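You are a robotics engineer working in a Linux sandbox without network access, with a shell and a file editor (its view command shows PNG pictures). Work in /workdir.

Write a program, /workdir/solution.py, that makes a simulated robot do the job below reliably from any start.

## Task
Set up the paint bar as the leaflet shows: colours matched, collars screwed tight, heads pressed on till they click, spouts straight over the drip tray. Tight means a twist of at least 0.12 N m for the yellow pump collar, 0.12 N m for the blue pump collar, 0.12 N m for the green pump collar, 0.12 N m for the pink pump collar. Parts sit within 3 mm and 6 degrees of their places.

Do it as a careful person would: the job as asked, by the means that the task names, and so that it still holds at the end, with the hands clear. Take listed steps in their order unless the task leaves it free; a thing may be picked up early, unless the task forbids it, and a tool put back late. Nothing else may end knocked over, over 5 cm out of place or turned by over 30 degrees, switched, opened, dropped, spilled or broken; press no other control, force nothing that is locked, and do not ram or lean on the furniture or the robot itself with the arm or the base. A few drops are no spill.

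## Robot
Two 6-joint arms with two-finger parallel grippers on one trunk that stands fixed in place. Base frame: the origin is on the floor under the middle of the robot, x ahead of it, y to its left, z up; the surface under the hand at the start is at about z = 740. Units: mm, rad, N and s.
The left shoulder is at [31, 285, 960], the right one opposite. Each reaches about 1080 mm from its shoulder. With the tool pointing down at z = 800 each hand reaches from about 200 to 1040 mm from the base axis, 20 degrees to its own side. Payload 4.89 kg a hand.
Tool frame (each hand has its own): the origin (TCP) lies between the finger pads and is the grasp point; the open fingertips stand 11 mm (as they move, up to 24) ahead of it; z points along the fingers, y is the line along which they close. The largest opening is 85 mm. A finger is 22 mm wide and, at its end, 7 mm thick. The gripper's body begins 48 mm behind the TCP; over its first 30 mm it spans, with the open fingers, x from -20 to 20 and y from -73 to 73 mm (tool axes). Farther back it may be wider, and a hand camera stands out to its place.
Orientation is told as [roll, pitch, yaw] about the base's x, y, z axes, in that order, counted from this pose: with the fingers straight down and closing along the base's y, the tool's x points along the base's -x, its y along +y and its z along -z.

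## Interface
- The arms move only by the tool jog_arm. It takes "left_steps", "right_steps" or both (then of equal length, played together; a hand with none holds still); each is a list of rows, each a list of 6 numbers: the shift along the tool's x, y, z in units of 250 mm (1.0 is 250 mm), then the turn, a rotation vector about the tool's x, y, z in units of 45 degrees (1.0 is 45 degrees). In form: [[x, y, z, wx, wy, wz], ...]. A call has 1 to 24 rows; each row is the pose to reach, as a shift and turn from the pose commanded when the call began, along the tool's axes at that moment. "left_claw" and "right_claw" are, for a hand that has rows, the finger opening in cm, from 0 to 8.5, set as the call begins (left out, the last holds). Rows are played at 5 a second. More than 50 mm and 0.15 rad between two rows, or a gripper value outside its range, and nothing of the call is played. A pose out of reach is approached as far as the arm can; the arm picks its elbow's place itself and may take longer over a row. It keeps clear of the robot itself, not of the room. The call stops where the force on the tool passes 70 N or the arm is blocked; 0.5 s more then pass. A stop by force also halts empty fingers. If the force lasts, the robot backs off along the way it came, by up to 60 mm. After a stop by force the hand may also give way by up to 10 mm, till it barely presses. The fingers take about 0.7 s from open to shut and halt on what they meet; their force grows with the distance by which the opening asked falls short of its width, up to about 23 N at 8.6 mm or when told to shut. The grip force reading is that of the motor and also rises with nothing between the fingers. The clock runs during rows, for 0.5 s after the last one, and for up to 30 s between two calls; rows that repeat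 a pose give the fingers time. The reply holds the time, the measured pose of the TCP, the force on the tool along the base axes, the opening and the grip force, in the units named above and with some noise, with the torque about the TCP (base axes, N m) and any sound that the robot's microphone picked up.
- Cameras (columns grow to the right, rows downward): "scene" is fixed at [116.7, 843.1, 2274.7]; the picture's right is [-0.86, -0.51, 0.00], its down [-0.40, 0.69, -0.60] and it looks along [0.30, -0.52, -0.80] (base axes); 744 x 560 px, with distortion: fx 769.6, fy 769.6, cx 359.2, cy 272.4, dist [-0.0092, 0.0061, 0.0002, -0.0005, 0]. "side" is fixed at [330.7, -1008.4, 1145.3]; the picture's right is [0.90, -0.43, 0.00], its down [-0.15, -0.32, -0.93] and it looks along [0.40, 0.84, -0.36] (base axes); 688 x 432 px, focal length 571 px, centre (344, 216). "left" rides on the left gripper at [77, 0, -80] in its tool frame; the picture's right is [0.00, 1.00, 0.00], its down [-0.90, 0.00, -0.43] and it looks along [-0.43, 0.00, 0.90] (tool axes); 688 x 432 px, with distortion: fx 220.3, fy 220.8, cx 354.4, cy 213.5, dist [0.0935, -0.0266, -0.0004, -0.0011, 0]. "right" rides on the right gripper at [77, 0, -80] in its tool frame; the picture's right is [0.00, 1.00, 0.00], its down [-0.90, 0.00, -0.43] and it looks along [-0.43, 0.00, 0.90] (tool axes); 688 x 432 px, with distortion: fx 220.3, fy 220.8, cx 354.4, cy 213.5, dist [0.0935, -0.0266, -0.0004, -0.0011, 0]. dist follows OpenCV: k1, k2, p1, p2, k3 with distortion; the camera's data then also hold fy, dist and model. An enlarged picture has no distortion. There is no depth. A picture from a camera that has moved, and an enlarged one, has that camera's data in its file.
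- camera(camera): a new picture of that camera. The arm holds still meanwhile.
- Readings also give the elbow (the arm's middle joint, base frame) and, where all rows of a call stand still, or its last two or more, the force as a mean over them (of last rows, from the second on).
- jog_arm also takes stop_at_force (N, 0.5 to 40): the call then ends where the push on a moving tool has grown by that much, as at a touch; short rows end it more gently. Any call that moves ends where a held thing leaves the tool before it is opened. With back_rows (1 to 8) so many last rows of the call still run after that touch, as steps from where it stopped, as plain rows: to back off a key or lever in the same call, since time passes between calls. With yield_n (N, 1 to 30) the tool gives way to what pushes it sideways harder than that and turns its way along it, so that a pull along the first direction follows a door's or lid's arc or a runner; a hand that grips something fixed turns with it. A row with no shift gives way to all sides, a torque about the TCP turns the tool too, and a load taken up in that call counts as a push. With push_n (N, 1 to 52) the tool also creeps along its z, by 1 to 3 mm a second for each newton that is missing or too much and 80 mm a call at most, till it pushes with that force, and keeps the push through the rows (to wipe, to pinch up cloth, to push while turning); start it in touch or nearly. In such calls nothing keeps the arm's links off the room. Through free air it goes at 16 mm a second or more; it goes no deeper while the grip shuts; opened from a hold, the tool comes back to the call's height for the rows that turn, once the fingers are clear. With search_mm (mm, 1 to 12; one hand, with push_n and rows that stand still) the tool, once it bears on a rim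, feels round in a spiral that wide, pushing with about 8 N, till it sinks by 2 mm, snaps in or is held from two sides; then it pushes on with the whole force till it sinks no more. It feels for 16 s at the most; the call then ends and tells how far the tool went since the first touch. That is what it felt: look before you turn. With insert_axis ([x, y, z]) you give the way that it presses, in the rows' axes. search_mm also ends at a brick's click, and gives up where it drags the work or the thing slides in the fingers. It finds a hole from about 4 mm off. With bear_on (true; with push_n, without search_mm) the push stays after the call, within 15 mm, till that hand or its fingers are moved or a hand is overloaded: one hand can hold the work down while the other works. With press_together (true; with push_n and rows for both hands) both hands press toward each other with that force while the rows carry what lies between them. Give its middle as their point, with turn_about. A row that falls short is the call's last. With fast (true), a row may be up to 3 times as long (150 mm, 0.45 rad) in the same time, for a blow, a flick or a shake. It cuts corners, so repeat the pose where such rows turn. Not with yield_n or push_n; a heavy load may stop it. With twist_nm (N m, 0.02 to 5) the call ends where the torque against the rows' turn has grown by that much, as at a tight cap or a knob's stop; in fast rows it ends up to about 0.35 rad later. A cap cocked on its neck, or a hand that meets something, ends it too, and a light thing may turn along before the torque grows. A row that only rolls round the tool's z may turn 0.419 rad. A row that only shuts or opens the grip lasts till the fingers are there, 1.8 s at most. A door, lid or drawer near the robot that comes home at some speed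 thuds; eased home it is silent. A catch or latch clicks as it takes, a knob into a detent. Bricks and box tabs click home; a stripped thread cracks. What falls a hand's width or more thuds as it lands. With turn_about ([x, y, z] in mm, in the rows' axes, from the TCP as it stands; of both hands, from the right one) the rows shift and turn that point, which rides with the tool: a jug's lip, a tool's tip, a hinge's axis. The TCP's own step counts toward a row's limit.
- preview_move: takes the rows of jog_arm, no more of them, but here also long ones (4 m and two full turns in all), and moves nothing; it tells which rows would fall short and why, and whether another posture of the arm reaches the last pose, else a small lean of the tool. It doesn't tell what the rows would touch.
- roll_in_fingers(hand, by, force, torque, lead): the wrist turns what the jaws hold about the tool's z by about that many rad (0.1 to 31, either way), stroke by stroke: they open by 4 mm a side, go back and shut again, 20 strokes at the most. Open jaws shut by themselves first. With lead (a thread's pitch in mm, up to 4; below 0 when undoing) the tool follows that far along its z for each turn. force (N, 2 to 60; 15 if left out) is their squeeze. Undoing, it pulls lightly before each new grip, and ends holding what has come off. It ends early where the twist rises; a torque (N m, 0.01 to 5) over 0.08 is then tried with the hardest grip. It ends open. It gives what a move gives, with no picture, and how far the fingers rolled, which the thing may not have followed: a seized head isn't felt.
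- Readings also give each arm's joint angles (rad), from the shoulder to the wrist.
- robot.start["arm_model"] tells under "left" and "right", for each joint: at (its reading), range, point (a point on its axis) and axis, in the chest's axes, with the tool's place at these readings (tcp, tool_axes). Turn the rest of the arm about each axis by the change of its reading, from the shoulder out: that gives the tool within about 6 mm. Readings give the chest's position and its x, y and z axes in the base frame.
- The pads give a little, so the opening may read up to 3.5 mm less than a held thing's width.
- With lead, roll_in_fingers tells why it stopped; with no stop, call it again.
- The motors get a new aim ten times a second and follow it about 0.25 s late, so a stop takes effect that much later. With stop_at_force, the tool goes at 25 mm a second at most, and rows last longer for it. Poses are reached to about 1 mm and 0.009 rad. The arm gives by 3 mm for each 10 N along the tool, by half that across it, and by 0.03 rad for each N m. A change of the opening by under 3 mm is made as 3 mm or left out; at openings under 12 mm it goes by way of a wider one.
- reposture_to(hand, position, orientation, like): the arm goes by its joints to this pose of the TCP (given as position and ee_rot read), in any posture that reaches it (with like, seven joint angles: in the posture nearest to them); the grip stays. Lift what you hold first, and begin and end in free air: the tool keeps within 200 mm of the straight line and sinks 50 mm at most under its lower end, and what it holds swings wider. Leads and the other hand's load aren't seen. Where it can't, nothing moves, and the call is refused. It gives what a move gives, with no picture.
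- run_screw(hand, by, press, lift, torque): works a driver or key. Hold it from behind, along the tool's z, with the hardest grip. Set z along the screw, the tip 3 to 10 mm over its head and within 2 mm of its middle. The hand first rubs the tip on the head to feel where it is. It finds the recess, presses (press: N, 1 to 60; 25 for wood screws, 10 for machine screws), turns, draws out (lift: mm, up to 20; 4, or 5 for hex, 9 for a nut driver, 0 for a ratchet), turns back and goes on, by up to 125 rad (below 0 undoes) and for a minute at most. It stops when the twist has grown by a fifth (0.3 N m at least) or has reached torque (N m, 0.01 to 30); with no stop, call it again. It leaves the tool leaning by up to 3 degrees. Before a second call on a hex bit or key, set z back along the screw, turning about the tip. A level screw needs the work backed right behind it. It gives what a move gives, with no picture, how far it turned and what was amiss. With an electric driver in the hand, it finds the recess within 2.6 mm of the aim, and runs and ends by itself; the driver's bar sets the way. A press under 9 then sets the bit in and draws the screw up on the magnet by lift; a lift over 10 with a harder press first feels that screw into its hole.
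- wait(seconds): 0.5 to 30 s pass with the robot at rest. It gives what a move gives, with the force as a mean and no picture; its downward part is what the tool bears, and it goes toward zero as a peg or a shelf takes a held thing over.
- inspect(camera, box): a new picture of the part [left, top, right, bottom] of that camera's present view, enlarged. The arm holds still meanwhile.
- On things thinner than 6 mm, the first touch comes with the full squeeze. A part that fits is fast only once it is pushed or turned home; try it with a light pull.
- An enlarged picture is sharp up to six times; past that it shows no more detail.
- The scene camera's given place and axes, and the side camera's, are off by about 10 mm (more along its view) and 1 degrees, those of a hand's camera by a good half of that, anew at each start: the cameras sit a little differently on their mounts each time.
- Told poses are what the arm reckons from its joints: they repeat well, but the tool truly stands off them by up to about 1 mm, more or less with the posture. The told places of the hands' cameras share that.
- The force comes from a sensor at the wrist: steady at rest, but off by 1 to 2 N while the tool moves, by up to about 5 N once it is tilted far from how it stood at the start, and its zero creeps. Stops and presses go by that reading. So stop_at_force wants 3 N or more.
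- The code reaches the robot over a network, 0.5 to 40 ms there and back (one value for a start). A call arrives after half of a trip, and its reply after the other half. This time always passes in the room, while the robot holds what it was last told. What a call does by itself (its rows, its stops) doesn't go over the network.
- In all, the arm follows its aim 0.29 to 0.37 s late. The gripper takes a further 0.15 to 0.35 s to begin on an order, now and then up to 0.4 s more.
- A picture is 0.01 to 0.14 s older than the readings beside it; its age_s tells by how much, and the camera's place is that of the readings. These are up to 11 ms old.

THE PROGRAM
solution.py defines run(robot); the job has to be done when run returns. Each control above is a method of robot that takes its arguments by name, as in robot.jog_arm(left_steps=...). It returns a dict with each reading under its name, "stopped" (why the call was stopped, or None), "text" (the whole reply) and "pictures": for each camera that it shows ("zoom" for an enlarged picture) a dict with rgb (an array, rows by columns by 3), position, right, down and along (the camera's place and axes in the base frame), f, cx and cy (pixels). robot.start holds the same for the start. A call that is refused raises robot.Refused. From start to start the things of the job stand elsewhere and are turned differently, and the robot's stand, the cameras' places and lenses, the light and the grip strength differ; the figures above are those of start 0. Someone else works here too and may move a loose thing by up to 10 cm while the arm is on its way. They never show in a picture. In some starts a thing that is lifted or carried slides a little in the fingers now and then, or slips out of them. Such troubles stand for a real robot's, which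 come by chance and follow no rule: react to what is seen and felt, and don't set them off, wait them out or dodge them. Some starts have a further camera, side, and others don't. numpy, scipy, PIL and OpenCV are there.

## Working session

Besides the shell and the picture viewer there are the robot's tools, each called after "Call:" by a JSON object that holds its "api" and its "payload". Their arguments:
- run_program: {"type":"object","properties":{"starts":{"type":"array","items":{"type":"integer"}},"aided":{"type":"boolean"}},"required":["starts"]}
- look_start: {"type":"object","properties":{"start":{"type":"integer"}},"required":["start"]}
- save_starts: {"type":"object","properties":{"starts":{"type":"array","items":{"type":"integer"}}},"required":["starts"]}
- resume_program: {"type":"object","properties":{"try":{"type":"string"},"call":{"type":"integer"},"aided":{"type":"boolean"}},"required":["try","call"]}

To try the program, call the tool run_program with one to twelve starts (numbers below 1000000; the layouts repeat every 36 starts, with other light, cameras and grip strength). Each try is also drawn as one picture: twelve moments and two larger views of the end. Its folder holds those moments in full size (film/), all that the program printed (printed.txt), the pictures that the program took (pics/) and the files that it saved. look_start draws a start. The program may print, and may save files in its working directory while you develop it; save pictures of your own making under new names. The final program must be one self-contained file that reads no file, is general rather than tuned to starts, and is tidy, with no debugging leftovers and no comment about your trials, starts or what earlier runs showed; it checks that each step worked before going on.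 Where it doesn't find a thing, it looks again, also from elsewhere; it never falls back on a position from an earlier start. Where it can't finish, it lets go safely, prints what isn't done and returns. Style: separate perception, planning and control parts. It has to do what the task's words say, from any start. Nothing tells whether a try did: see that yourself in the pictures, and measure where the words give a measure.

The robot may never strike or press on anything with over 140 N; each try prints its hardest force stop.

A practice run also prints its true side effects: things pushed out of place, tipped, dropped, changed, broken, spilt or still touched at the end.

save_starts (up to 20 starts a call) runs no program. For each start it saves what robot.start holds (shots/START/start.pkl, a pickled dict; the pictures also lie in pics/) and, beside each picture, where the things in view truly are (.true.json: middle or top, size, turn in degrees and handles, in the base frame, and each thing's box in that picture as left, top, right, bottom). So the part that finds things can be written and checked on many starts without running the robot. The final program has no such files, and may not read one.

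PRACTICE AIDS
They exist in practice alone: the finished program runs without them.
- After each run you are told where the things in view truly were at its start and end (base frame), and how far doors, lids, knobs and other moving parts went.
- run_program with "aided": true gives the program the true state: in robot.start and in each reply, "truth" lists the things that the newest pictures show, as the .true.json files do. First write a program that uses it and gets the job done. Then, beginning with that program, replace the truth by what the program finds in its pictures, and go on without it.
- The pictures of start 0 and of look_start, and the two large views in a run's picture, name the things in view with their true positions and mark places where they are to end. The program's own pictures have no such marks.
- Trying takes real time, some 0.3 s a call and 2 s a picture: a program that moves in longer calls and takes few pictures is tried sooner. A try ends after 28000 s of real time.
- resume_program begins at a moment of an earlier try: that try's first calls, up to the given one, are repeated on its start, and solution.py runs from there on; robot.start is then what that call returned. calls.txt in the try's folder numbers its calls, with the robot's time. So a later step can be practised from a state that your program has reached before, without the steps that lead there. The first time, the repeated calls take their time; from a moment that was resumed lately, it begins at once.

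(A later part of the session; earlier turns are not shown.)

```bash
cd /workdir && sed -n 270,530p src/50_job.py
```

```text
    def target(self, part):
        scene, height = self.scene, THREAD_START - COLLAR_SEAT if part.kind == "pump" else 0
        rise = FITTINGS[part.kind].overview - height
        return Target(shift(z=height) @ scene.places(part), rise, (scene.stand, scene.base_of(part)), True)

    def height_of(self, part):
        """How far the held part is above its place."""
        return (self.hand.tool @ self.load.held)[2, 3] - self.scene.nearest_place(part)[2, 3]

    def is_in(self, part):
        """Whether the held part has gone so far into what takes it that it is to stay."""
        offset = (self.hand.tool @ self.load.held - self.scene.nearest_place(part))[:3, 3]
        return norm(offset[:2]) < 10 and (offset[2] <= FITTINGS[part.kind].entered
                                          or part.kind == "head" and self.hand.clicked)

    def line_up(self, part):
        """Looks at the held part and its place, and brings it straight down till they nearly meet."""
        scene, hand, (meeting, _, overview, _) = self.scene, self.hand, FITTINGS[part.kind]
        half_x, half_y = {"bottle": (62, 62), "tray": (50, 170)}.get(part.kind, (32, 32))
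        surroundings = block((-half_x, half_x), (-half_y, half_y), (-12, 28))
        for _ in range(3):
            view = self.check_load(carry(scene.nearest_place(part), surroundings))
            self.check_stand(view)
            if part.kind == "head":
                scene.confirm(scene.base_of(part), view, UNMOVED)
            tool = scene.nearest_place(part) @ inv(self.load.held)
            if hand.arm.spare(shift(z=meeting) @ tool) < 0 or angle_between(tool[:3, 2], -UP) > STEEPEST + 6:
                raise Trouble(f"the {part.name} has turned too far in the fingers")
            level = shift(z=max(hand.aim[2, 3] - tool[2, 3], meeting + 8)) @ tool
            if mismatch(part, part.pose, level @ self.load.held) < 20:
                break
            self.travel(shift(z=overview) @ tool)
        hand.go(level)
        if not hand.go(shift(z=meeting + 3) @ tool, 5, stop_at_force=6) and self.height_of(part) > meeting + 6:
            raise Trouble(f"the {part.name} met something on its way down")

    def insert(self, part):
        """Lowers the held part into what takes it."""
        hand, (meeting, _, overview, push) = self.hand, FITTINGS[part.kind]
        for attempt in range(3):
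            self.line_up(part)
            hand.lower(meeting + 7, 4.5, 3)
            if self.height_of(part) > meeting - 2 and (attempt or part.kind != "pump"):
                hand.feel_in(9, 6 if part.kind == "pump" else 3)
            if self.height_of(part) <= meeting - 2 and (part.kind == "head" or not self.is_in(part)):
                hand.lower(self.height_of(part) + 0.7 * push, push, 27 / push)
            self.check_grip()
            if self.is_in(part):
                return
            hand.go(shift(z=overview - self.height_of(part)) @ hand.aim)
        raise Trouble(f"the {part.name} does not go in")

    def check_seat(self, part):
        """Looks whether a part that has been let go stands at its place."""
        scene, tray = self.scene, part.kind == "tray"
        view = self.look_over(part) if tray else self.hand.look()
        scene.confirm(scene.stand, view)
        if not (scene.confirm(part, view, PUT_LEVEL if tray else JUST_PUT) and scene.note_seating(part)):
            self.missing.add(part)
            raise Moved(f"the {part.name} is not seen at its place")

    def seat(self, part, plan):
        """Carries a part to its place and leaves it there."""
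        self.pick(part, plan)
        self.travel(shift(z=self.target(part).rise) @ plan.goal @ plan.grasp.tool)
        self.insert(part)
        if part.kind == "head" and self.hand.clicked:
            self.fastened.add(part)
        self.let_go()
        self.check_seat(part)

    # ---- screwing and pressing ---------------------------------------------------------

    def turn_collar(self, pump, gripping, degrees, torque, pushing):
        """One stroke: grips the collar, turns it and lets go; gives the highest torque that is certain."""
        hand, centre = self.hand, pump.pose[:3, 3]
        upright = gripping[2, 2] < -0.999
        if not hand.go(frame(centre) @ gripping, 5, stop_at_force=8):
            raise Trouble(f"the fingers met something at the {pump.name}")
        slack = hand.twist_about(centre)
        hand.grip(0)
        if not 28 < hand.gap < 37:
            raise Trouble(f"the fingers missed the {pump.name}")
        guards, step = {}, 2.5
        if pushing:
            guards, step = {"push_n": 4, "insert_axis": (-gripping[2, :3]).tolist()}, 15 if upright else 8
            hand.send(np.zeros((3, 6)), **guards)
        axis = (hand.aim @ inv(gripping))[:3, 3]
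        before = hand.twist_about(axis) - slack
        free = hand.sweep(axis, degrees, step, THREAD_LEAD, twist_nm=torque, **guards)
        if not free and "torque" not in hand.reply["stopped"]:
            raise Trouble(f"the hand was stopped at the {pump.name}: {hand.reply['stopped']}")
        twist = hand.twist_about(axis) - slack if free else before - np.sign(degrees) * torque
        moved = twist_of(hand.tool @ inv(gripping))
        pump.pose = frame(np.r_[centre[:2], max(moved[2], self.scene.nearest_place(pump)[2, 3])])
        hand.grip(43)
        back = np.sign(degrees) * np.degrees(moved[5])
        hand.sweep(axis, -np.sign(degrees) * ((back + 10) % 360 - 10), 23 if upright else 8)
        return abs(twist)

    def screw(self, pump):
        """Runs a pump's collar down its bottle's thread and tightens it."""
        scene = self.scene
        stroke = plan_stroke(pump, self.arms, scene.known, self.active)
        if stroke is None:
            raise Trouble(f"no hand can turn the {pump.name}")
        hand, gripping = self.use(stroke.arm), turn("z", stroke.start) @ stroke.grip
        self.travel(hand.arm.within_reach(frame(pump.pose[:3, 3]) @ gripping @ shift(z=-45), 1), 48)
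        self.check_stand(hand.look())
        pump.pose = frame(np.r_[scene.nearest_place(pump)[:2, 3], pump.pose[2, 3]])
        hand.go(hand.arm.within_reach(shift(z=22) @ pump.pose @ gripping, -2))
        for _ in range(int(1500 / stroke.span) + 3):
            if self.turn_collar(pump, gripping, 15 - stroke.span, 0.1, True) > 0.07 \
                    and self.turn_collar(pump, gripping, -30, TIGHTENING, False) > TIGHT:
                break
        else:
            raise Trouble(f"the {pump.name} does not get tight")
        self.back_off()
        self.check_seat(pump)
        if scene.misplacement(pump)[1] > 3:
            raise Moved(f"the {pump.name} is stuck above its seat")
        pump.pose = scene.nearest_place(pump)
        self.fastened.add(pump)

    def press(self, head):
        """Presses a head home with the shut fingertips."""
        arm, tool = plan_press(head, self.arms, self.scene.known, self.active)
        hand = self.use(arm)
        self.travel(shift(z=25) @ tool, 0)
        hand.go(shift(z=6) @ tool)
        if not hand.lower(22, 4, 2):
            raise Trouble(f"the fingertips missed the {head.name}")
        hand.send(np.zeros((8, 6)), push_n=26, insert_axis=(-hand.aim[2, :3]).tolist())
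        self.fastened.add(head)
        self.back_off(45)
        hand.grip(60)
        head.pose = shift(z=-self.scene.misplacement(head)[1] / 2) @ head.pose
        self.check_seat(head)

    def straighten(self, head):
        """Turns a head on its stem till the spout points straight over the tray."""
        place = self.scene.nearest_place(head)
        plan = plan_transfer(head, Target(place[None], 0, (), True), self.arms, self.scene.known, self.active)
        if plan is None:
            raise Trouble(f"no hand can turn the {head.name}")
        self.take(head, plan)
        self.hand.sweep(head.pose[:3, 3], np.degrees(twist_of(place @ inv(head.pose))[5]), 8)
        self.let_go()
        self.check_seat(head)

    # ---- the order of the work ---------------------------------------------------------

    def finishing(self, part):
        """What a seated part still needs: a method that does it, or None."""
        if part.kind == "pump" and part not in self.fastened:
            return self.screw
        if part.kind == "head":
            _, height, _, turned = self.scene.misplacement(part)
            if part not in self.fastened or height > 3.5:
                return self.press
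            if turned > 3:
                return self.straighten
        return None

    def done(self, part):
        return part in self.scene.seated and part not in self.missing and not self.finishing(part)

    def next_step(self, parts):
        """The part that is easiest to go on with, and a function that does its next step."""
        scene = self.scene
        if scene.stand in self.missing:
            return parts[0], partial(self.look_for, scene.stand)
        for part in parts:
            if part in self.missing:
                return part, partial(self.look_for, part)
        for part in parts:
            if part in scene.seated:
                return part, partial(self.finishing(part), part)
        blockers = {part: in_the_way(part, self.target(part), scene.known) for part in parts}
        for planner, action in ((plan_transfer, self.seat), (plan_relay, self.relay)):
            plans = [(planner(part, self.target(part), self.arms, scene.known, self.active), part)
                     for part in parts if not blockers[part]]
            plans = [entry for entry in plans if entry[0]]
            if plans:
                plan, part = min(plans, key=lambda entry: entry[0].cost)
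                return part, partial(action, part, plan)
        for blocker in sum(blockers.values(), []):
            if blocker in self.missing:
                return blocker, partial(self.look_for, blocker)
            plan = blocker in scene.parts and plan_relay(blocker, None, self.arms, scene.known, self.active)
            if plan:
                return blocker, partial(self.relay, blocker, plan)
        return None, None

    def attempt(self, part, step):
        """Does one step for a part, and clears up if it fails."""
        self.effort[part] += 0.3
        try:
            step()
        except Trouble as trouble:
            print(trouble)
            if isinstance(trouble, Lost):
                self.effort[part] += 3
            elif not isinstance(trouble, Moved):
                self.effort[part] += 0.7
                self.recover(part)

    def do_all(self, parts):
        """Works at these parts till each is done or has failed too often."""
        scene = self.scene
        while True:
            left = [part for part in parts if not self.done(part) and self.effort[part] < PATIENCE
                    and (scene.base_of(part) is scene.stand or self.done(scene.base_of(part)))]
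            part, step = self.next_step(left) if left else (None, None)
            if part is None or self.effort[part] >= PATIENCE:
                return
            self.attempt(part, step)

    def bring_forward(self):
        """Fetches small parts from behind the stand that would be out of reach once it is full."""
        scene, future = self.scene, self.scene.when_finished()
        for part in [*scene.pumps.values(), *scene.heads.values()]:
            if part in self.missing or part.pose[0, 3] < scene.stand.pose[0, 3]:
                continue
            later, now = (plan_relay(part, None, self.arms, bodies, self.active) for bodies in (future, scene.known))
            if now and (not later or later.cost > now.cost + 6):
                self.attempt(part, partial(self.relay, part, now))

    def inspect(self):
        """Looks the whole bar over, and notes heads that are no longer as they were left."""
        scene, arm = self.scene, self.active or self.arms[0]
        tools = poses_round(arm, carry(scene.stand.pose, UP * 130)[0])
        for view in self.views_from(arm, tools, carry(scene.stand.pose, STAND.box * (1, 1, 4))):
            self.check_stand(view)
            for head in scene.heads.values():
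                if head in scene.seated and not scene.confirm(head, view, SWIVELLED):
                    self.missing.add(head)
            return

    def run(self):
        scene = self.scene
        self.survey()
        self.bring_forward()
        for _ in range(3):
            for parts in (scene.bottles.values(), scene.pumps.values(), [scene.tray], scene.heads.values()):
                self.do_all(list(parts))
            self.inspect()
            if all(map(self.done, scene.parts)):
                break


def run(robot):
    job = Job(robot)
    for step in (job.run, job.park):
        try:
            step()
        except Trouble as trouble:
            print(trouble)
    undone = [part.name for part in job.scene.parts if not job.done(part)]
    print("Not done: " + ", ".join(undone) if undone else "The paint bar is set up.")
```

```bash
cd /workdir && sed -n 1,300p src/20_perception.py
```

```text
# ======================================================================================
# Perception: pictures, a coarse search by colour, and a fine fit of outlines to edges
# ======================================================================================

LOOKS = (None, "shiny", "table", "white", "wood", "dark") + COLOURS
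HUES = {"yellow": (39, 64, 0.56), "blue": (200, 245, 0.33), "green": (80, 160, 0.27),
        "pink": (-45, 11, 0.2), "wood": (20, 48, 0.24)}
TOLD_MOUNT = frame((77, 0, -80)) @ turn("y", -25.49) @ turn("z", 90)


class Camera:
    """What has been learnt about one hand's camera: its colour cast and its true mounting."""

    def __init__(self, picture):
        self.lens = {key: picture.get(key) for key in ("f", "fy", "cx", "cy", "dist")}
        self.size = picture["rgb"].shape[1::-1]
        self.correction = EYE
        pixels = picture["rgb"].reshape(-1, 3)[::7].astype(float)
        top = pixels.max(1)
        grey = np.median(pixels[(np.ptp(pixels, axis=1) < 0.3 * top) & (top > 60) & (top < 200)], 0)
        self.gains = (grey.mean() / grey).astype(np.float32)

    def box_round(self, tool, points):
        """The part of the picture, in its proportions, in which these points show."""
        local = carry(inv(tool @ TOLD_MOUNT @ self.correction), points)
        flat = np.clip(local[:, :2] / np.maximum(local[:, 2:], 20), -1.6, 1.6)
        k1, k2 = (0, 0) if self.lens["dist"] is None else self.lens["dist"][:2]
        square = np.minimum((flat ** 2).sum(1, keepdims=True), 2.5)
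        pixels = flat * (1 + k1 * square + k2 * square ** 2) * self.lens["f"]
        pixels = np.clip(pixels + (self.lens["cx"], self.lens["cy"]), 0, self.size)
        size = np.array(self.size) * np.clip((np.ptp(pixels, axis=0) / self.size).max(), 0.2, 1)
        corner = np.clip((pixels.min(0) + pixels.max(0) - size) / 2, 0, self.size - size)
        return [int(v) for v in np.r_[corner, corner + size]]


class View:
    """One picture of a hand's camera, without distortion, with its pixels sorted by look."""

    def __init__(self, camera, picture, tool, gap):
        self.camera, self.tool, self.fingers = camera, tool, gripper(round(gap))
        self.f = picture["f"]
        self.matrix = np.array([[self.f, 0, picture["cx"]], [0, self.f, picture["cy"]], [0, 0, 1]])
        rgb = picture["rgb"]
        if picture.get("dist") is not None:
            lens = self.matrix.copy()
            lens[1, 1] = picture["fy"]
            rgb = cv2.undistort(rgb, lens, np.array(picture["dist"]), None, self.matrix)
        left, _, right = np.linalg.svd(np.c_[picture["right"], picture["down"], picture["along"]])
        self.told = frame(picture["position"])
        self.told[:3, :3] = left @ right
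        self.rgb = rgb
        self.zoom = self.f / camera.lens["f"]
        self.open = (cv2.erode(rgb.max(2), np.ones((5, 5))) > 0) & ~self.covered(
            [carry(tool, piece.corners) for piece in self.fingers.outlines], 2)
        self.looks = self.sort_pixels()

    @property
    def pose(self):
        return self.told @ self.camera.correction

    def project(self, points):
        """Pixels and depths of points."""
        local = carry(inv(self.pose), points)
        return local @ self.matrix[:2].T / np.maximum(local[..., 2:], 1), local[..., 2]

    def covered(self, clouds, margin):
        """Mask of the pixels within margin of the outlines of these convex point sets."""
        mask = np.zeros(self.rgb.shape[:2], np.uint8)
        for cloud in clouds:
            pixels, depths = self.project(cloud)
            if depths.max() > 10:
                hull = cv2.convexHull(np.clip(pixels, -20000, 20000).round().astype(np.int32))
                cv2.fillConvexPoly(mask, hull, 1)
        return cv2.dilate(mask, np.ones((2 * int(margin) + 1,) * 2, np.uint8)) > 0

    def sort_pixels(self):
        balanced = cv2.GaussianBlur(self.rgb.astype(np.float32), (0, 0), 0.6) * self.camera.gains / 255
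        hue, saturation, value = cv2.split(cv2.cvtColor(balanced, cv2.COLOR_RGB2HSV))
        hue = np.where(hue > 290, hue - 360, hue)
        grey = (saturation < 0.2) & (value > 0.17)
        level = np.median(value[grey & self.open]) if (grey & self.open).mean() > 0.05 else 0.5
        width = 2 * int(7 * self.zoom) + 1
        ground = cv2.morphologyEx(value, cv2.MORPH_OPEN, np.ones((width, width), np.uint8))
        brown = (hue > 5) & (hue < 38) & (saturation > 0.22) & (value > 0.07)
        masks = {"table": grey & self.open,
                 "white": self.open & (saturation < 0.22) & (value > 0.4) & (value > 0.8 * level)
                 & ((value > 1.3 * ground) | (value > min(1.45 * level, 0.8)))}
        for look in ("wood",) + COLOURS:
            low, high, least = HUES[look]
            masks[look] = (hue > low) & (hue < high) & (saturation > least) & (value > 0.12)
        masks["pink"] &= value > 0.62 * level
        masks["dark"] = brown & (value < 0.9 * level) & (hue < 29) & ~masks["pink"]
        looks = np.zeros(value.shape, np.uint8)
        for look, mask in masks.items():
            looks[mask] = LOOKS.index(look)
        return looks

    def evidence(self, look, known):
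        """Per pixel: +1 where this look shows and no known thing explains it, less on bare table."""
        clouds = []
        for body in known:
            if body.kind == "stand" and look in COLOURS:
                clouds += [carry(body.pose, patch) for patches in LABELS for patch in patches]
            elif (look == body.colour or body.kind == "leaflet" or look == "shiny" and body.kind != "stand"
                  or look == "white" and body.kind in ("bottle", "pump")
                  or look == "dark" and body.kind == "stand"):
                clouds += [carry(body.pose, piece.corners) for piece in body.shape.outlines]
        free = ~self.covered(clouds, 2 * self.zoom)
        bare = self.looks == LOOKS.index("table")
        if look == "shiny":
            shade = np.log(cv2.GaussianBlur(self.rgb.min(2).astype(np.float32), (0, 0), 0.7 * self.zoom) + 20)
            kernel = np.ones((2 * int(2.5 * self.zoom) + 1,) * 2, np.uint8)
            ridge = cv2.morphologyEx(shade, cv2.MORPH_TOPHAT, kernel) * (self.looks <= LOOKS.index("white"))
            ridge = cv2.dilate(ridge * self.open, np.ones((2 * int(self.zoom) + 1,) * 2, np.uint8))
            return ((np.clip(ridge / 0.12, 0, 1.3) - 0.3) * (free & self.open)).astype(np.float32)
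        shows = (self.looks == LOOKS.index(look)) & free
        return shows - np.float32(0.5 if look == "white" else 1.5) * bare

    def warp(self, image, origin, step, counts, height):
        """The image as it falls on a grid in the level plane of origin at this height."""
        local = inv(self.pose) @ origin
        mapping = self.matrix @ np.c_[local[:3, :2] * step, local[:3, 3] + local[:3, 2] * height]
        flat = cv2.warpPerspective(image, mapping, counts, flags=cv2.INTER_LINEAR | cv2.WARP_INVERSE_MAP)
        depth = mapping[2, 0] * np.arange(counts[0]) + mapping[2, 1] * np.arange(counts[1])[:, None]
        return flat * (depth > 20 - mapping[2, 2])


def ring(radius, z, count=8):
    angles = np.arange(count) * 2 * np.pi / count
    return np.c_[radius * np.cos(angles), radius * np.sin(angles), np.full(count, z)]


def fence(half_x, half_y, z, count):
    ys, xs = np.linspace(-half_y, half_y, count), np.linspace(-half_x, half_x, 5)[1:-1]
    return np.r_[block((half_x, -half_x), ys, (z,)), block(xs, (half_y, -half_y), (z,))]


# Points of each thing, in groups of (look, weight, points). The very first point is its anchor;
# a group of negative weight lies just outside the thing.
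MARKS = {
    "stand": [("wood", 1, np.r_[[(-6, 0, 12)], fence(66, 161, 4, 7), block((2, 66), (-161, 0, 161), (32,))]),
              ("wood", -0.4, fence(86, 181, 4, 7))],
    "holder": [("dark", 1, np.r_[[(0, 0, 76)], fence(20, 121, 76, 7), fence(32, 121, 4, 7)]),
               ("dark", -0.4, fence(44, 141, 76, 7))],
    "leaflet": [("white", 1, np.r_[[(-88, 0, 16)], block((-88,), np.linspace(-202, 202, 12), (16,)),
                                   block((-59,), (-202, 202), (80,)), block((-29,), (-202, 202), (144,))]),
                ("white", -0.4, np.r_[block((-112,), np.linspace(-200, 200, 7), (0,)),
                                      block((-88,), (-226, 226), (16,)), block((-59,), (-226, 226), (80,))])],
    "bottle": [("paint", 1, np.r_[[(0, 0, 12)], block((-20, 20), (-20, 20), (4, 28, 56, 80)), ring(20, 4, 4)]),
               ("white", 0.15, ring(9, 96, 4))],
    "pump": [("paint", 1, np.r_[[(0, 0, 0)], ring(14, -7), ring(14, 7)]),
             ("white", 0.8, block((0,), (0,), (-76, -68, -60, -52, -44, -36, -28, 22, 27)))],
    "head": [("paint", 1, np.r_[[(0, 0, 12)], ring(9.5, 4, 6), ring(9.5, 16, 6),
                                block(np.linspace(20, 54, 7), (0,), (14,))])],
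    "tray": [("shiny", 1, np.r_[[(22, 0, 20)], fence(22, 141, 20, 12)]), ("shiny", -0.3, fence(36, 154, 0, 12))],
}


def search(body, views, known, origin, half_size, stances, step=4.0, keep=3):
    """The best few poses of body among the stances, slid about in the level plane of origin."""
    looks = [body.colour if look == "paint" else look for look, _, _ in MARKS[body.kind]]
    cells = [np.round(carry(stances, points) / step).astype(int) for _, _, points in MARKS[body.kind]]
    anchors, every = cells[0][:, 0], np.concatenate(cells, 1)
    pad = np.abs(every - anchors[:, None])[..., :2].max() + 1
    counts = tuple(int(v) for v in 2 * np.array(half_size) // step + 2 * pad)
    corner = origin @ shift(*(-step * (np.array(counts) // 2)))
    levels = np.unique(every[..., 2])
    volumes = {}
    for look in set(looks):
        images = [view.evidence(look, known) for view in views]
        volumes[look] = np.array([sum(view.warp(image, corner, step, counts, level * step)
                                      for view, image in zip(views, images)) for level in levels])
    offsets = [(np.searchsorted(levels, group[..., 2]) * counts[1] + group[..., 1] - anchors[:, 1:2])
               * counts[0] + group[..., 0] - anchors[:, :1] for group in cells]
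    found = []
    for level in np.unique(anchors[:, 2]):
        inner = volumes[looks[0]][np.searchsorted(levels, level), pad:-pad, pad:-pad]
        best = np.argsort(-inner, axis=None)[:4000]
        rows, columns = np.array(np.unravel_index(best[inner.flat[best] > 0.3], inner.shape)) + pad
        seeds, chosen = rows * counts[0] + columns, np.flatnonzero(anchors[:, 2] == level)
        for batch in np.array_split(chosen, 1 + len(chosen) * len(seeds) // 20000) if len(seeds) else ():
            scores = sum(weight * volumes[look].ravel()[seeds[:, None] + offset[batch, None]].mean(-1)
                         for look, (_, weight, _), offset in zip(looks, MARKS[body.kind], offsets))
            for k, score, i in zip(batch, scores.max(1), scores.argmax(1)):
                found.append((score, (np.array([columns[i], rows[i]]) - anchors[k, :2]) * step, k))
    poses = []
    for score, slide, k in sorted(found, key=lambda entry: -entry[0])[:400]:
        pose = corner @ shift(*slide) @ stances[k]
        if score > 0 and all(mismatch(body, pose, other) > 25 for other in poses):
            poses.append(pose)
            if len(poses) == keep:
                break
    return poses


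SYMMETRIES = {"bottle": turn("z", np.arange(0, 360, 90)), "pump": turn("z", np.arange(0, 360, 15)),
              "tray": turn("z", [0, 180]), "holder": turn("z", [0, 180])}


def mismatch(body, first, second):
    """The largest distance between the same corners of body at two poses."""
    twins = carry(second @ SYMMETRIES.get(body.kind, EYE[None]), body.shape.box)
    return norm(twins - carry(first, body.shape.box), axis=-1).max(-1).min()


def hidden(eye, points, planes, margin):
    """Which points have one of these convex solids, grown by margin, between them and the eye."""
    near = planes[..., :3] @ eye + planes[..., 3] - margin
    far = np.tensordot(points, planes[..., :3], (1, 2)) + planes[..., 3] - margin
    crossing = near / np.where(near == far, 1e-9, near - far)
    enter = np.where(far <= near, crossing, 0).max(-1)
    leave = np.where(far > near, crossing, 1).min(-1)
    return (np.maximum(enter, 0) < np.minimum(leave, 1)).any(-1)


Trace = namedtuple("Trace", "points pixels normals depths looks")


def trace(view, body, others, with_rims):
    """Points of the body's outline that this view should show, with their outward normals."""
    shape, eye = body.shape, carry(inv(body.pose), view.pose[:3, 3])[0]
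    parts = [(piece.corners, piece) for piece in shape.outlines]
    parts += [(rim, None) for rim in shape.rims
              if not parts or with_rims and (eye[2] > rim[0, 2] + 20 if rim[0, 2] else eye[2] < -20)]
    points, tangents, looks = [], [], []
    for corners, piece in parts:
        local = carry(inv(along(eye, corners.mean(0))), corners)
        flat = (local[:, :2] / np.maximum(local[:, 2:], 5)).astype(np.float32)
        loop = corners[cv2.convexHull(flat, returnPoints=False)[:, 0]]
        sides = np.roll(loop, -1, 0) - loop
        ends = np.cumsum(norm(sides, axis=1))
        pitch = max(3 * norm(corners.mean(0) - eye) / view.f, ends[-1] / 160)
        stations = np.arange(pitch / 2, ends[-1], pitch)
        k = np.searchsorted(ends, stations)
        spots = loop[k] + sides[k] - unit(sides[k]) * (ends[k] - stations)[:, None]
        own = [other.planes for other in shape.outlines if other is not piece]
        seen = ~hidden(eye, spots, np.array(own), -0.3 if piece is None else 0.3) if own else k >= 0
        points.append(spots[seen])
        tangents.append(unit(sides[k])[seen])
        looks += [LOOKS.index(body.look_of(piece))] * seen.sum()
    points, tangents, looks = np.concatenate(points), np.concatenate(tangents), np.array(looks, int)
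    world = carry(body.pose, points)
    pixels, depths = view.project(world)
    ahead = unit(view.project(carry(body.pose, points + 0.1 * tangents))[0] - pixels)
    seen = (depths > 20) & ((pixels > 5) & (pixels < np.array(view.rgb.shape[1::-1]) - 6)).all(1)
    shades = [(view.tool, view.fingers.planes[:len(view.fingers.outlines)], view.fingers)]
    for pose, planes, solid in shades + [(other.pose, other.shape.planes, other.shape) for other in others]:
        local, source = carry(inv(pose), world[seen]), carry(inv(pose), view.pose[:3, 3])[0]
        near = ~((np.maximum(local, source) < solid.low - 2) | (np.minimum(local, source) > solid.high + 2)).any(1)
        if near.any():
            seen[np.flatnonzero(seen)[near]] = ~hidden(source, local[near], planes, 1.0)
    normals = np.c_[ahead[:, 1], -ahead[:, 0]]
    return Trace(points[seen], pixels[seen], normals[seen], depths[seen], looks[seen])


def find_edges(view, line, radius):
    """How far out along each normal the picture has an edge, in pixels, and what that edge is worth.

    An edge at which the expected look ends is worth 1, any other less, and no edge nothing."""
    reach = np.maximum(radius * view.f / line.depths, 1.5)
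    steps = np.arange(-np.ceil(reach.max()) - 4, np.ceil(reach.max()) + 4.1, 0.5)
    spots = (line.pixels[:, None] + line.normals[:, None] * steps[:, None]).astype(np.float32)
    sideways = (line.normals[:, None, ::-1] * (1, -1)).astype(np.float32)
    profile = sum(cv2.remap(view.rgb, spots + k * sideways, None, cv2.INTER_LINEAR, None,
                            cv2.BORDER_REPLICATE).astype(np.float32) for k in (-1, 0, 1)) / 3
    slope = 2 * norm(gaussian_filter1d(profile, 1.6, axis=1, order=1), axis=2)
    shiny = line.looks == LOOKS.index("shiny")
    width = max(1.6, 1.4 * view.f / line.depths.mean())
    slope[shiny] = -2 * width ** 2 * gaussian_filter1d(profile[shiny].mean(2), width, axis=1, order=2)
    alike = cv2.remap(view.looks, spots, None, cv2.INTER_NEAREST) == line.looks[:, None]
    inside = np.any([np.roll(alike, k, 1) for k in (2, 4, 6)], 0)
    outside = np.any([np.roll(~alike, -k, 1) for k in (2, 4, 6)], 0)
    worth = np.where((inside & outside) | (shiny | (line.looks == 0))[:, None], 1, 0.5 * (radius <= 3))
    worth *= (slope >= np.roll(slope, 1, 1)) & (slope > np.roll(slope, -1, 1)) & (slope > 2.5)
    worth *= np.abs(steps) <= reach[:, None]
    k = np.argmax(worth * np.sqrt(np.abs(slope)) * np.exp(-0.5 * (steps / reach[:, None]) ** 2), 1)
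    rows = np.arange(len(k))
    before, peak, after = slope[rows, k - 1], slope[rows, k], slope[rows, k + 1]
    bend = np.minimum(before - 2 * peak + after, -1e-6)
    return steps[k] + np.clip(0.25 * (before - after) / bend, -0.5, 0.5), worth[rows, k]


def traces(bodies, views, scenery, with_rims):
    """Yields view, body and trace for each of the bodies that shows in each of the views."""
    names = [body.name for body in bodies]
    present = bodies + [other for other in scenery if other.name not in names]
    for view, body in product(views, bodies):
        line = trace(view, body, [other for other in present if other is not body], with_rims)
        if len(line.points):
            yield view, body, line


# Spreads: how far a thing may be from where it is thought to be, as three shifts and three turns.
RESTING = (8, 8, 0.3, 0.002, 0.002, 0.15)
LYING = (5, 5, 1, 0.1, 0.1, 0.1)
UNSETTLED = (6, 6, 3, 0.15, 0.15, 0.15)
UNMOVED = (0.6, 0.6, 0.3, 0.002, 0.002, 0.004)
JUST_PUT = (2, 2, 3, 0.04, 0.04, 0.1)
```

```bash
cd /workdir && sed -n 300,600p src/20_perception.py
```

```text
JUST_PUT = (2, 2, 3, 0.04, 0.04, 0.1)
PUT_LEVEL = (2, 2, 3, 0.01, 0.01, 0.02)
SWIVELLED = (0.8, 0.8, 0.8, 0.01, 0.01, 0.2)
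GRIPPED = (1.5, 0.6, 1.5, 0.01, 0.02, 0.01)
SLIPPED = (4, 0.8, 4, 0.015, 0.15, 0.015)
MOUNTING = (4, 4, 7, 0.012, 0.012, 0.012)
# Search radii of the rounds of a fit.
COARSE, NEAR, FINE = (5, 3, 2, 1.2), (2, 1.2, 0.7), (5, 3, 1.6, 0.9, 0.6)


def fit(bodies, spread, views, scenery, radii=COARSE, axes=EYE, camera=None):
    """Moves the bodies as one, and the camera's mounting if one is given, till outlines lie on edges."""
    prior = bodies[0].pose
    stiffness = np.zeros((12, 12))
    stiffness[:6, :6] = np.kron(np.eye(2), axes[:3, :3].T) / np.array(spread)[:, None]
    stiffness[6:, 6:] = np.diag(1 / np.array(MOUNTING))
    for radius in radii:
        matches = []
        for view, body, line in traces(bodies, views, scenery, radius <= 3):
            offsets, worth = find_edges(view, line, radius)
            trust = worth * min(1, np.sqrt(60 / max(worth.sum(), 1)))
            matches.append((view, body, line, line.pixels + line.normals * offsets[:, None], trust))
        for _ in range(4):
            centre = bodies[0].pose[:3, 3]
            strayed = np.r_[centre - prior[:3, 3], twist_of(bodies[0].pose @ inv(prior))[3:],
                            twist_of(camera.correction if camera else EYE)]
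            rows, errors = [stiffness], [stiffness @ strayed]
            for view, body, line, targets, trust in matches:
                world, eye = carry(body.pose, line.points), view.pose
                pixels, depths = view.project(world)
                error = ((pixels - targets) * line.normals).sum(1)
                slope = np.c_[line.normals * view.f, -((pixels - view.matrix[:2, 2]) * line.normals).sum(1)]
                slope /= depths[:, None]
                pull = slope @ eye[:3, :3].T
                mounting = -np.c_[slope, np.cross(carry(inv(eye), world), slope)] * (view.camera is camera)
                weight = trust / np.hypot(1, error / np.maximum(0.3 * radius * view.f / depths, 0.5))
                rows.append(np.c_[pull, np.cross(world - centre, pull), mounting] * weight[:, None])
                errors.append(error * weight)
            rows, errors = np.concatenate(rows), np.concatenate(errors)
            move, rotvec, *remount = -np.linalg.solve(rows.T @ rows, rows.T @ errors).reshape(4, 3)
            for body in bodies:
                body.pose = frame(centre + move, rotvec) @ frame(-centre) @ body.pose
            if camera:
                camera.correction = camera.correction @ frame(*remount)


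def agreement(bodies, views, scenery):
    """The share of the bodies' outlines, as far as they should show, that lies on edges."""
    hits, length = 0.0, 0.0
    for view, _, line in traces(bodies, views, scenery, True):
        offsets, worth = find_edges(view, line, 2.5)
        hits += worth[np.abs(offsets) < np.maximum(0.9 * view.f / line.depths, 1.0)].sum()
        length += len(offsets)
    return hits / (length + 10)


def refine(bodies, start, spread, views, scenery, radii, axes=EYE):
    """Fits copies of the bodies, beginning with the first at start; gives the agreement and its pose."""
    trial = [body.at(start @ inv(bodies[0].pose) @ body.pose) for body in bodies]
    fit(trial, spread, views, scenery, radii, axes)
    return agreement(trial, views, scenery), trial[0].pose


def best_of(entries):
    """The entry with the highest first item."""
    return max(entries, key=lambda entry: entry[0])


def spun(poses, start, stop, step):
    """Each of these poses at a range of turns about the vertical."""
    return (turn("z", np.arange(start, stop, step))[:, None] @ np.array(poses)).reshape(-1, 4, 4)


# How each thing may lie on the table: first the usual ways, then those after a fall.
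STANCES = {
    "stand": [spun([EYE], -80, 80, 3)],
    "holder": [spun([EYE], 0, 180, 3)],
    "leaflet": [spun([EYE], -45, 45, 3)],
    "tray": [spun([EYE], 0, 360, 1.5), spun([shift(z=z) for z in (8, 16)], 0, 360, 1.5)],
    "bottle": [spun([EYE], 0, 90, 6),
               np.r_[spun([shift(z=z) for z in (8, 16, 36)], 0, 90, 6),
                     spun([shift(z=z) @ turn("y", lean) for z in (23, 35, 47, 59)
                           for lean in (60, 75, 90, 105)], 0, 360, 8)]],
    "pump": [spun([shift(z=z) @ turn("y", 88) for z in (16.5, 24.5)], 0, 360, 4),
             spun([shift(z=z) @ turn("y", lean) for z in range(16, 112, 4) for lean in range(0, 150, 8)
                   if -30 * np.cos(np.radians(lean)) < z > 80 * np.cos(np.radians(lean))], 0, 360, 8)],
    "head": [spun([EYE], 0, 360, 6),
             spun([shift(z=z) @ stance for z in (0, 8, 16, 36) for stance in
                   [EYE, shift(z=HEAD_HEIGHT) @ turn("x", 180)]
                   + [shift(z=12.5) @ turn("y", 10) @ turn("x", side) for side in (90, -90)]], 0, 360, 8)],
}
WORK_AREA = (shift(780, 0, TABLE), (440, 700))
SURE = {"stand": 0.45, "holder": 0.4, "leaflet": 0.3, "tray": 0.55, "bottle": 0.5, "pump": 0.45, "head": 0.5}


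def misfit(body, others):
    """How far body hangs in the air, or how deep it lies in the table or in another thing."""
    skin = carry(body.pose, body.shape.skin)
    solid = [other for other in others if other.colour is None or other.colour != body.colour]
    touching = min(distances(skin[None], others, 20)[0], skin[:, 2].min() - TABLE)
    return max(touching, -distances(skin[None], solid, 20)[0], TABLE - skin[:, 2].min())


def spread_of(body):
    """How freely a body at its present pose may have shifted and turned."""
    if body.kind == "pump":
        return LYING if body.pose[2, 3] < TABLE + 19 else UNSETTLED
    return RESTING if body.pose[2, 3] < TABLE + 3 and body.pose[2, 2] > 0.998 else UNSETTLED


def find(body, views, known, hints, origin, half_size):
    """Looks for body at the hinted poses and round origin; gives the best score and pose."""
    known = [other for other in known if other.name != body.name]
    radii = (14, 8, 5, 3) if body.kind == "leaflet" else COARSE

    def rated(start, handicap):
        trial = body.at(start)
        score, trial.pose = refine([trial], start, spread_of(trial), views, known, radii)
        return score - handicap - 0.03 * max(misfit(trial, known) - 2, 0), trial.pose

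    tries = [(0.0, None)] + [rated(hint, 0) for hint in hints]
    for unusual, stances in enumerate(STANCES[body.kind]):
        if not unusual or best_of(tries)[0] < (0.82 if hints else SURE[body.kind] + 0.2):
            tries += [rated(pose, 0.05 * unusual) for pose in search(body, views, known, origin, half_size, stances)]
    return best_of(tries)


def calibrate(camera, stand, views):
    """Learns the camera's mounting from its views of the stand."""
    own = [view for view in views if view.camera is camera]
    fit([stand], RESTING, own, [], (16, 12, 9, 6, 4, 3, 2, 1.5, 1.2), camera=camera)
    return agreement([stand], own, [])


def levelled(pose):
    """The same pose of a round thing, rolled about its axis till its y axis is level."""
    axis = pose[:3, 2]
    if abs(axis[2]) > 0.99:
        return pose
    across, level = unit(np.cross(UP, axis)), pose.copy()
    level[:3, :3] = np.c_[np.cross(across, axis), across, axis]
    return level


class Scene:
    """Everything that is known about the things on the table."""

    def __init__(self):
        self.stand, self.tray, self.room = Body("stand"), Body("tray"), Body("room")
        self.leaflet, self.holder = Body("leaflet"), Body("holder")
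        self.bottles, self.pumps, self.heads = (
            {colour: Body(kind, colour) for colour in COLOURS} for kind in ("bottle", "pump", "head"))
        self.parts = [*self.bottles.values(), *self.pumps.values(), *self.heads.values(), self.tray]
        self.pockets = {}
        self.seated = []

    @property
    def known(self):
        bodies = [self.stand, self.room, self.leaflet, self.holder] + self.parts
        return [body for body in bodies if body.pose is not None]

    def others(self, body):
        return [other for other in self.known if other is not body]

    def put(self, body, pose):
        """Notes a new pose; what is seated in the stand goes with it."""
        if body is self.stand and body.pose is not None:
            for part in self.seated:
                part.pose = pose @ inv(body.pose) @ part.pose
        body.pose = levelled(pose) if body.kind == "pump" else pose

    def read_labels(self, views):
        """Gives each colour the pocket whose label shows it."""
        votes = np.zeros((len(LABELS), len(COLOURS)))
        for view, (k, patches) in product(views, enumerate(LABELS)):
            shown = view.looks[view.covered([carry(self.stand.pose, patches[0])], 0)]
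            votes[k] += [(shown == LOOKS.index(colour)).sum() / (len(shown) + 10) for colour in COLOURS]
        self.pockets = {COLOURS[c]: k for k, c in zip(*linear_sum_assignment(-votes))}

    def group(self, body):
        """A body, with what moves when it does."""
        return [body] + (self.seated if body is self.stand else [])

    def locate(self, body, views, within=None, least=0.0):
        """Searches for body, everywhere or within a distance of where it was; tells if it is found."""
        area = (shift(*body.pose[:2, 3], TABLE), (within, within)) if within else WORK_AREA
        hints = [] if body.pose is None else [body.pose]
        if hints and body in self.parts and self.base_of(body) in [self.stand] + self.seated:
            heights = {"pump": (0, 7, 13), "head": (0, 7.5), "tray": (0, 4)}.get(body.kind, (0,))
            turns = range(0, 360, 30) if body.kind == "head" else (0,)
            hints += [self.nearest_place(body) @ shift(z=height) @ turn("z", angle)
                      for height, angle in product(heights, turns)]
        if hints and body is self.tray:
            hints += list(body.pose @ shift(y=np.array([-16, -8, 8, 16])))
        scenery = [other for other in self.known if other not in self.group(body)[1:]]
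        score, pose = find(body, views, scenery, hints, *area)
        if score < max(SURE[body.kind], least):
            return False
        self.put(body, pose)
        return True

    def confirm(self, body, view, spread=None):
        """Refines the pose of body from one view; gives the agreement, or 0 if it is not about there."""
        group = self.group(body)
        if body is self.stand or spread is UNMOVED:
            score, pose = refine(group, body.pose, UNMOVED, [view], self.known, NEAR)
            if score < 0.7 and body is self.stand:
                moved, shifted = refine(group, body.pose, RESTING, [view], self.known, FINE)
                score, pose = (moved, shifted) if moved > max(score + 0.15, 0.55) else (score, pose)
        else:
            score, pose = refine(group, body.pose, spread or spread_of(body), [view], self.known, FINE)
        if score < SURE[body.kind] - 0.05:
            return 0.0
        self.put(body, pose)
        return score

    def follow(self, body, view):
        """Checks in one view whether body has stayed or been moved nearby; tells if it is seen."""
        score = self.confirm(body, view)
        if body is self.tray:
            return self.locate(body, [view], 140, score + 0.04) or score > 0
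        return score > 0.7 or self.locate(body, [view], 140, score + 0.1) or score > 0

    def follow_moves(self, view, besides):
        """Finds other loose things again that this view should show and does not; tells if any has moved."""
        moved = False
        for body in [self.stand, self.holder] + self.parts:
            if body.pose is None or body in self.seated or body is besides:
                continue
            group, before = self.group(body), body.pose
            shown = sum((line.depths < 400).sum() for _, _, line in traces(group, [view], self.known, False))
            if shown > 40 and agreement(group, [view], self.known) < 0.3 and not self.confirm(body, view):
                self.locate(body, [view], 140, SURE[body.kind] + 0.15)
            moved |= mismatch(body, before, body.pose) > 6
        return moved

    def in_hand(self, body, view, held):
        """The pose of a held body in the tool frame, given the one that it had."""
        def refined(slip, spread, radii):
            return refine([body], view.tool @ slip @ held, spread, [view], self.known, radii, view.tool)

        score, pose = refined(EYE, GRIPPED, FINE[1:])
        if score < 0.8:
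            pads = held[:3, 3] * (1, 0, 1) if body.kind in ("pump", "head") else UP * 12
            slips = [frame(pads + (x, 0, z)) @ turn("y", angle) @ frame(-pads) for x, z, angle in
                     product((0, -10, 10), range(0, 41 if body.kind == "bottle" else 11, 10), (0, -20, 20))]
            better, slipped = best_of(refined(slip, SLIPPED, (8,) + FINE) for slip in slips)
            if better > max(score + 0.1, 0.55):
                score, pose = better, slipped
        return inv(view.tool) @ pose if score > 0.45 else held

    def base_of(self, part):
        """The body that this part is fitted to."""
        return {"pump": self.bottles, "head": self.pumps}.get(part.kind, {}).get(part.colour, self.stand)

    def places(self, part):
        """The poses, all alike, at which a part belongs."""
        base = self.base_of(part).pose
        if part.kind == "bottle":
            seat = base @ shift(POCKET_X, POCKET_YS[self.pockets[part.colour]], POCKET_FLOOR)
        elif part.kind == "tray":
            seat = base @ shift(RECESS_X, 0, RECESS_FLOOR)
        else:
            seat = frame(carry(base, UP * (COLLAR_SEAT if part.kind == "pump" else HEAD_SEAT))[0])
            seat[:3, :3] = (self.stand.pose @ turn("z", 180))[:3, :3]
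        return seat @ SYMMETRIES.get(part.kind, EYE[None])

    def nearest_place(self, part):
        places = self.places(part)
        return places[np.argmax((places[:, :3, :3] * part.pose[:3, :3]).sum((1, 2)))]

    def misplacement(self, part):
        """How far a part is beside its place and above it, in mm, and how it leans and is turned, in degrees."""
        error = twist_of(inv(self.nearest_place(part)) @ part.pose)
        lean = angle_between(part.pose[:3, 2], UP)
        return norm(error[:2]), error[2], lean, 0.0 if part.kind == "pump" else np.degrees(abs(error[5]))

    def note_seating(self, part):
        """Notes and tells whether a part stands at its place, so that it need not be carried again."""
        base = self.base_of(part)
        limits = {"pump": (6, 17, 25, 180), "head": (4, 10.5, 15, 180)}.get(part.kind, (2.4, 2.6, 4, 4))
        seated = (base is self.stand or base in self.seated) and (np.abs(self.misplacement(part)) <= limits).all()
        self.seated = [other for other in self.seated if other is not part] + [part] * bool(seated)
        if seated and part.kind in ("bottle", "tray"):
            part.pose = self.nearest_place(part)
        return seated

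    def when_finished(self):
        """The bodies as they will stand once the job is done."""
        future = Scene()
        future.pockets = self.pockets
        for name in ("stand", "room", "leaflet", "holder"):
            getattr(future, name).pose = getattr(self, name).pose
        for part in future.parts:
            part.pose = future.places(part)[0]
        return future.known
```

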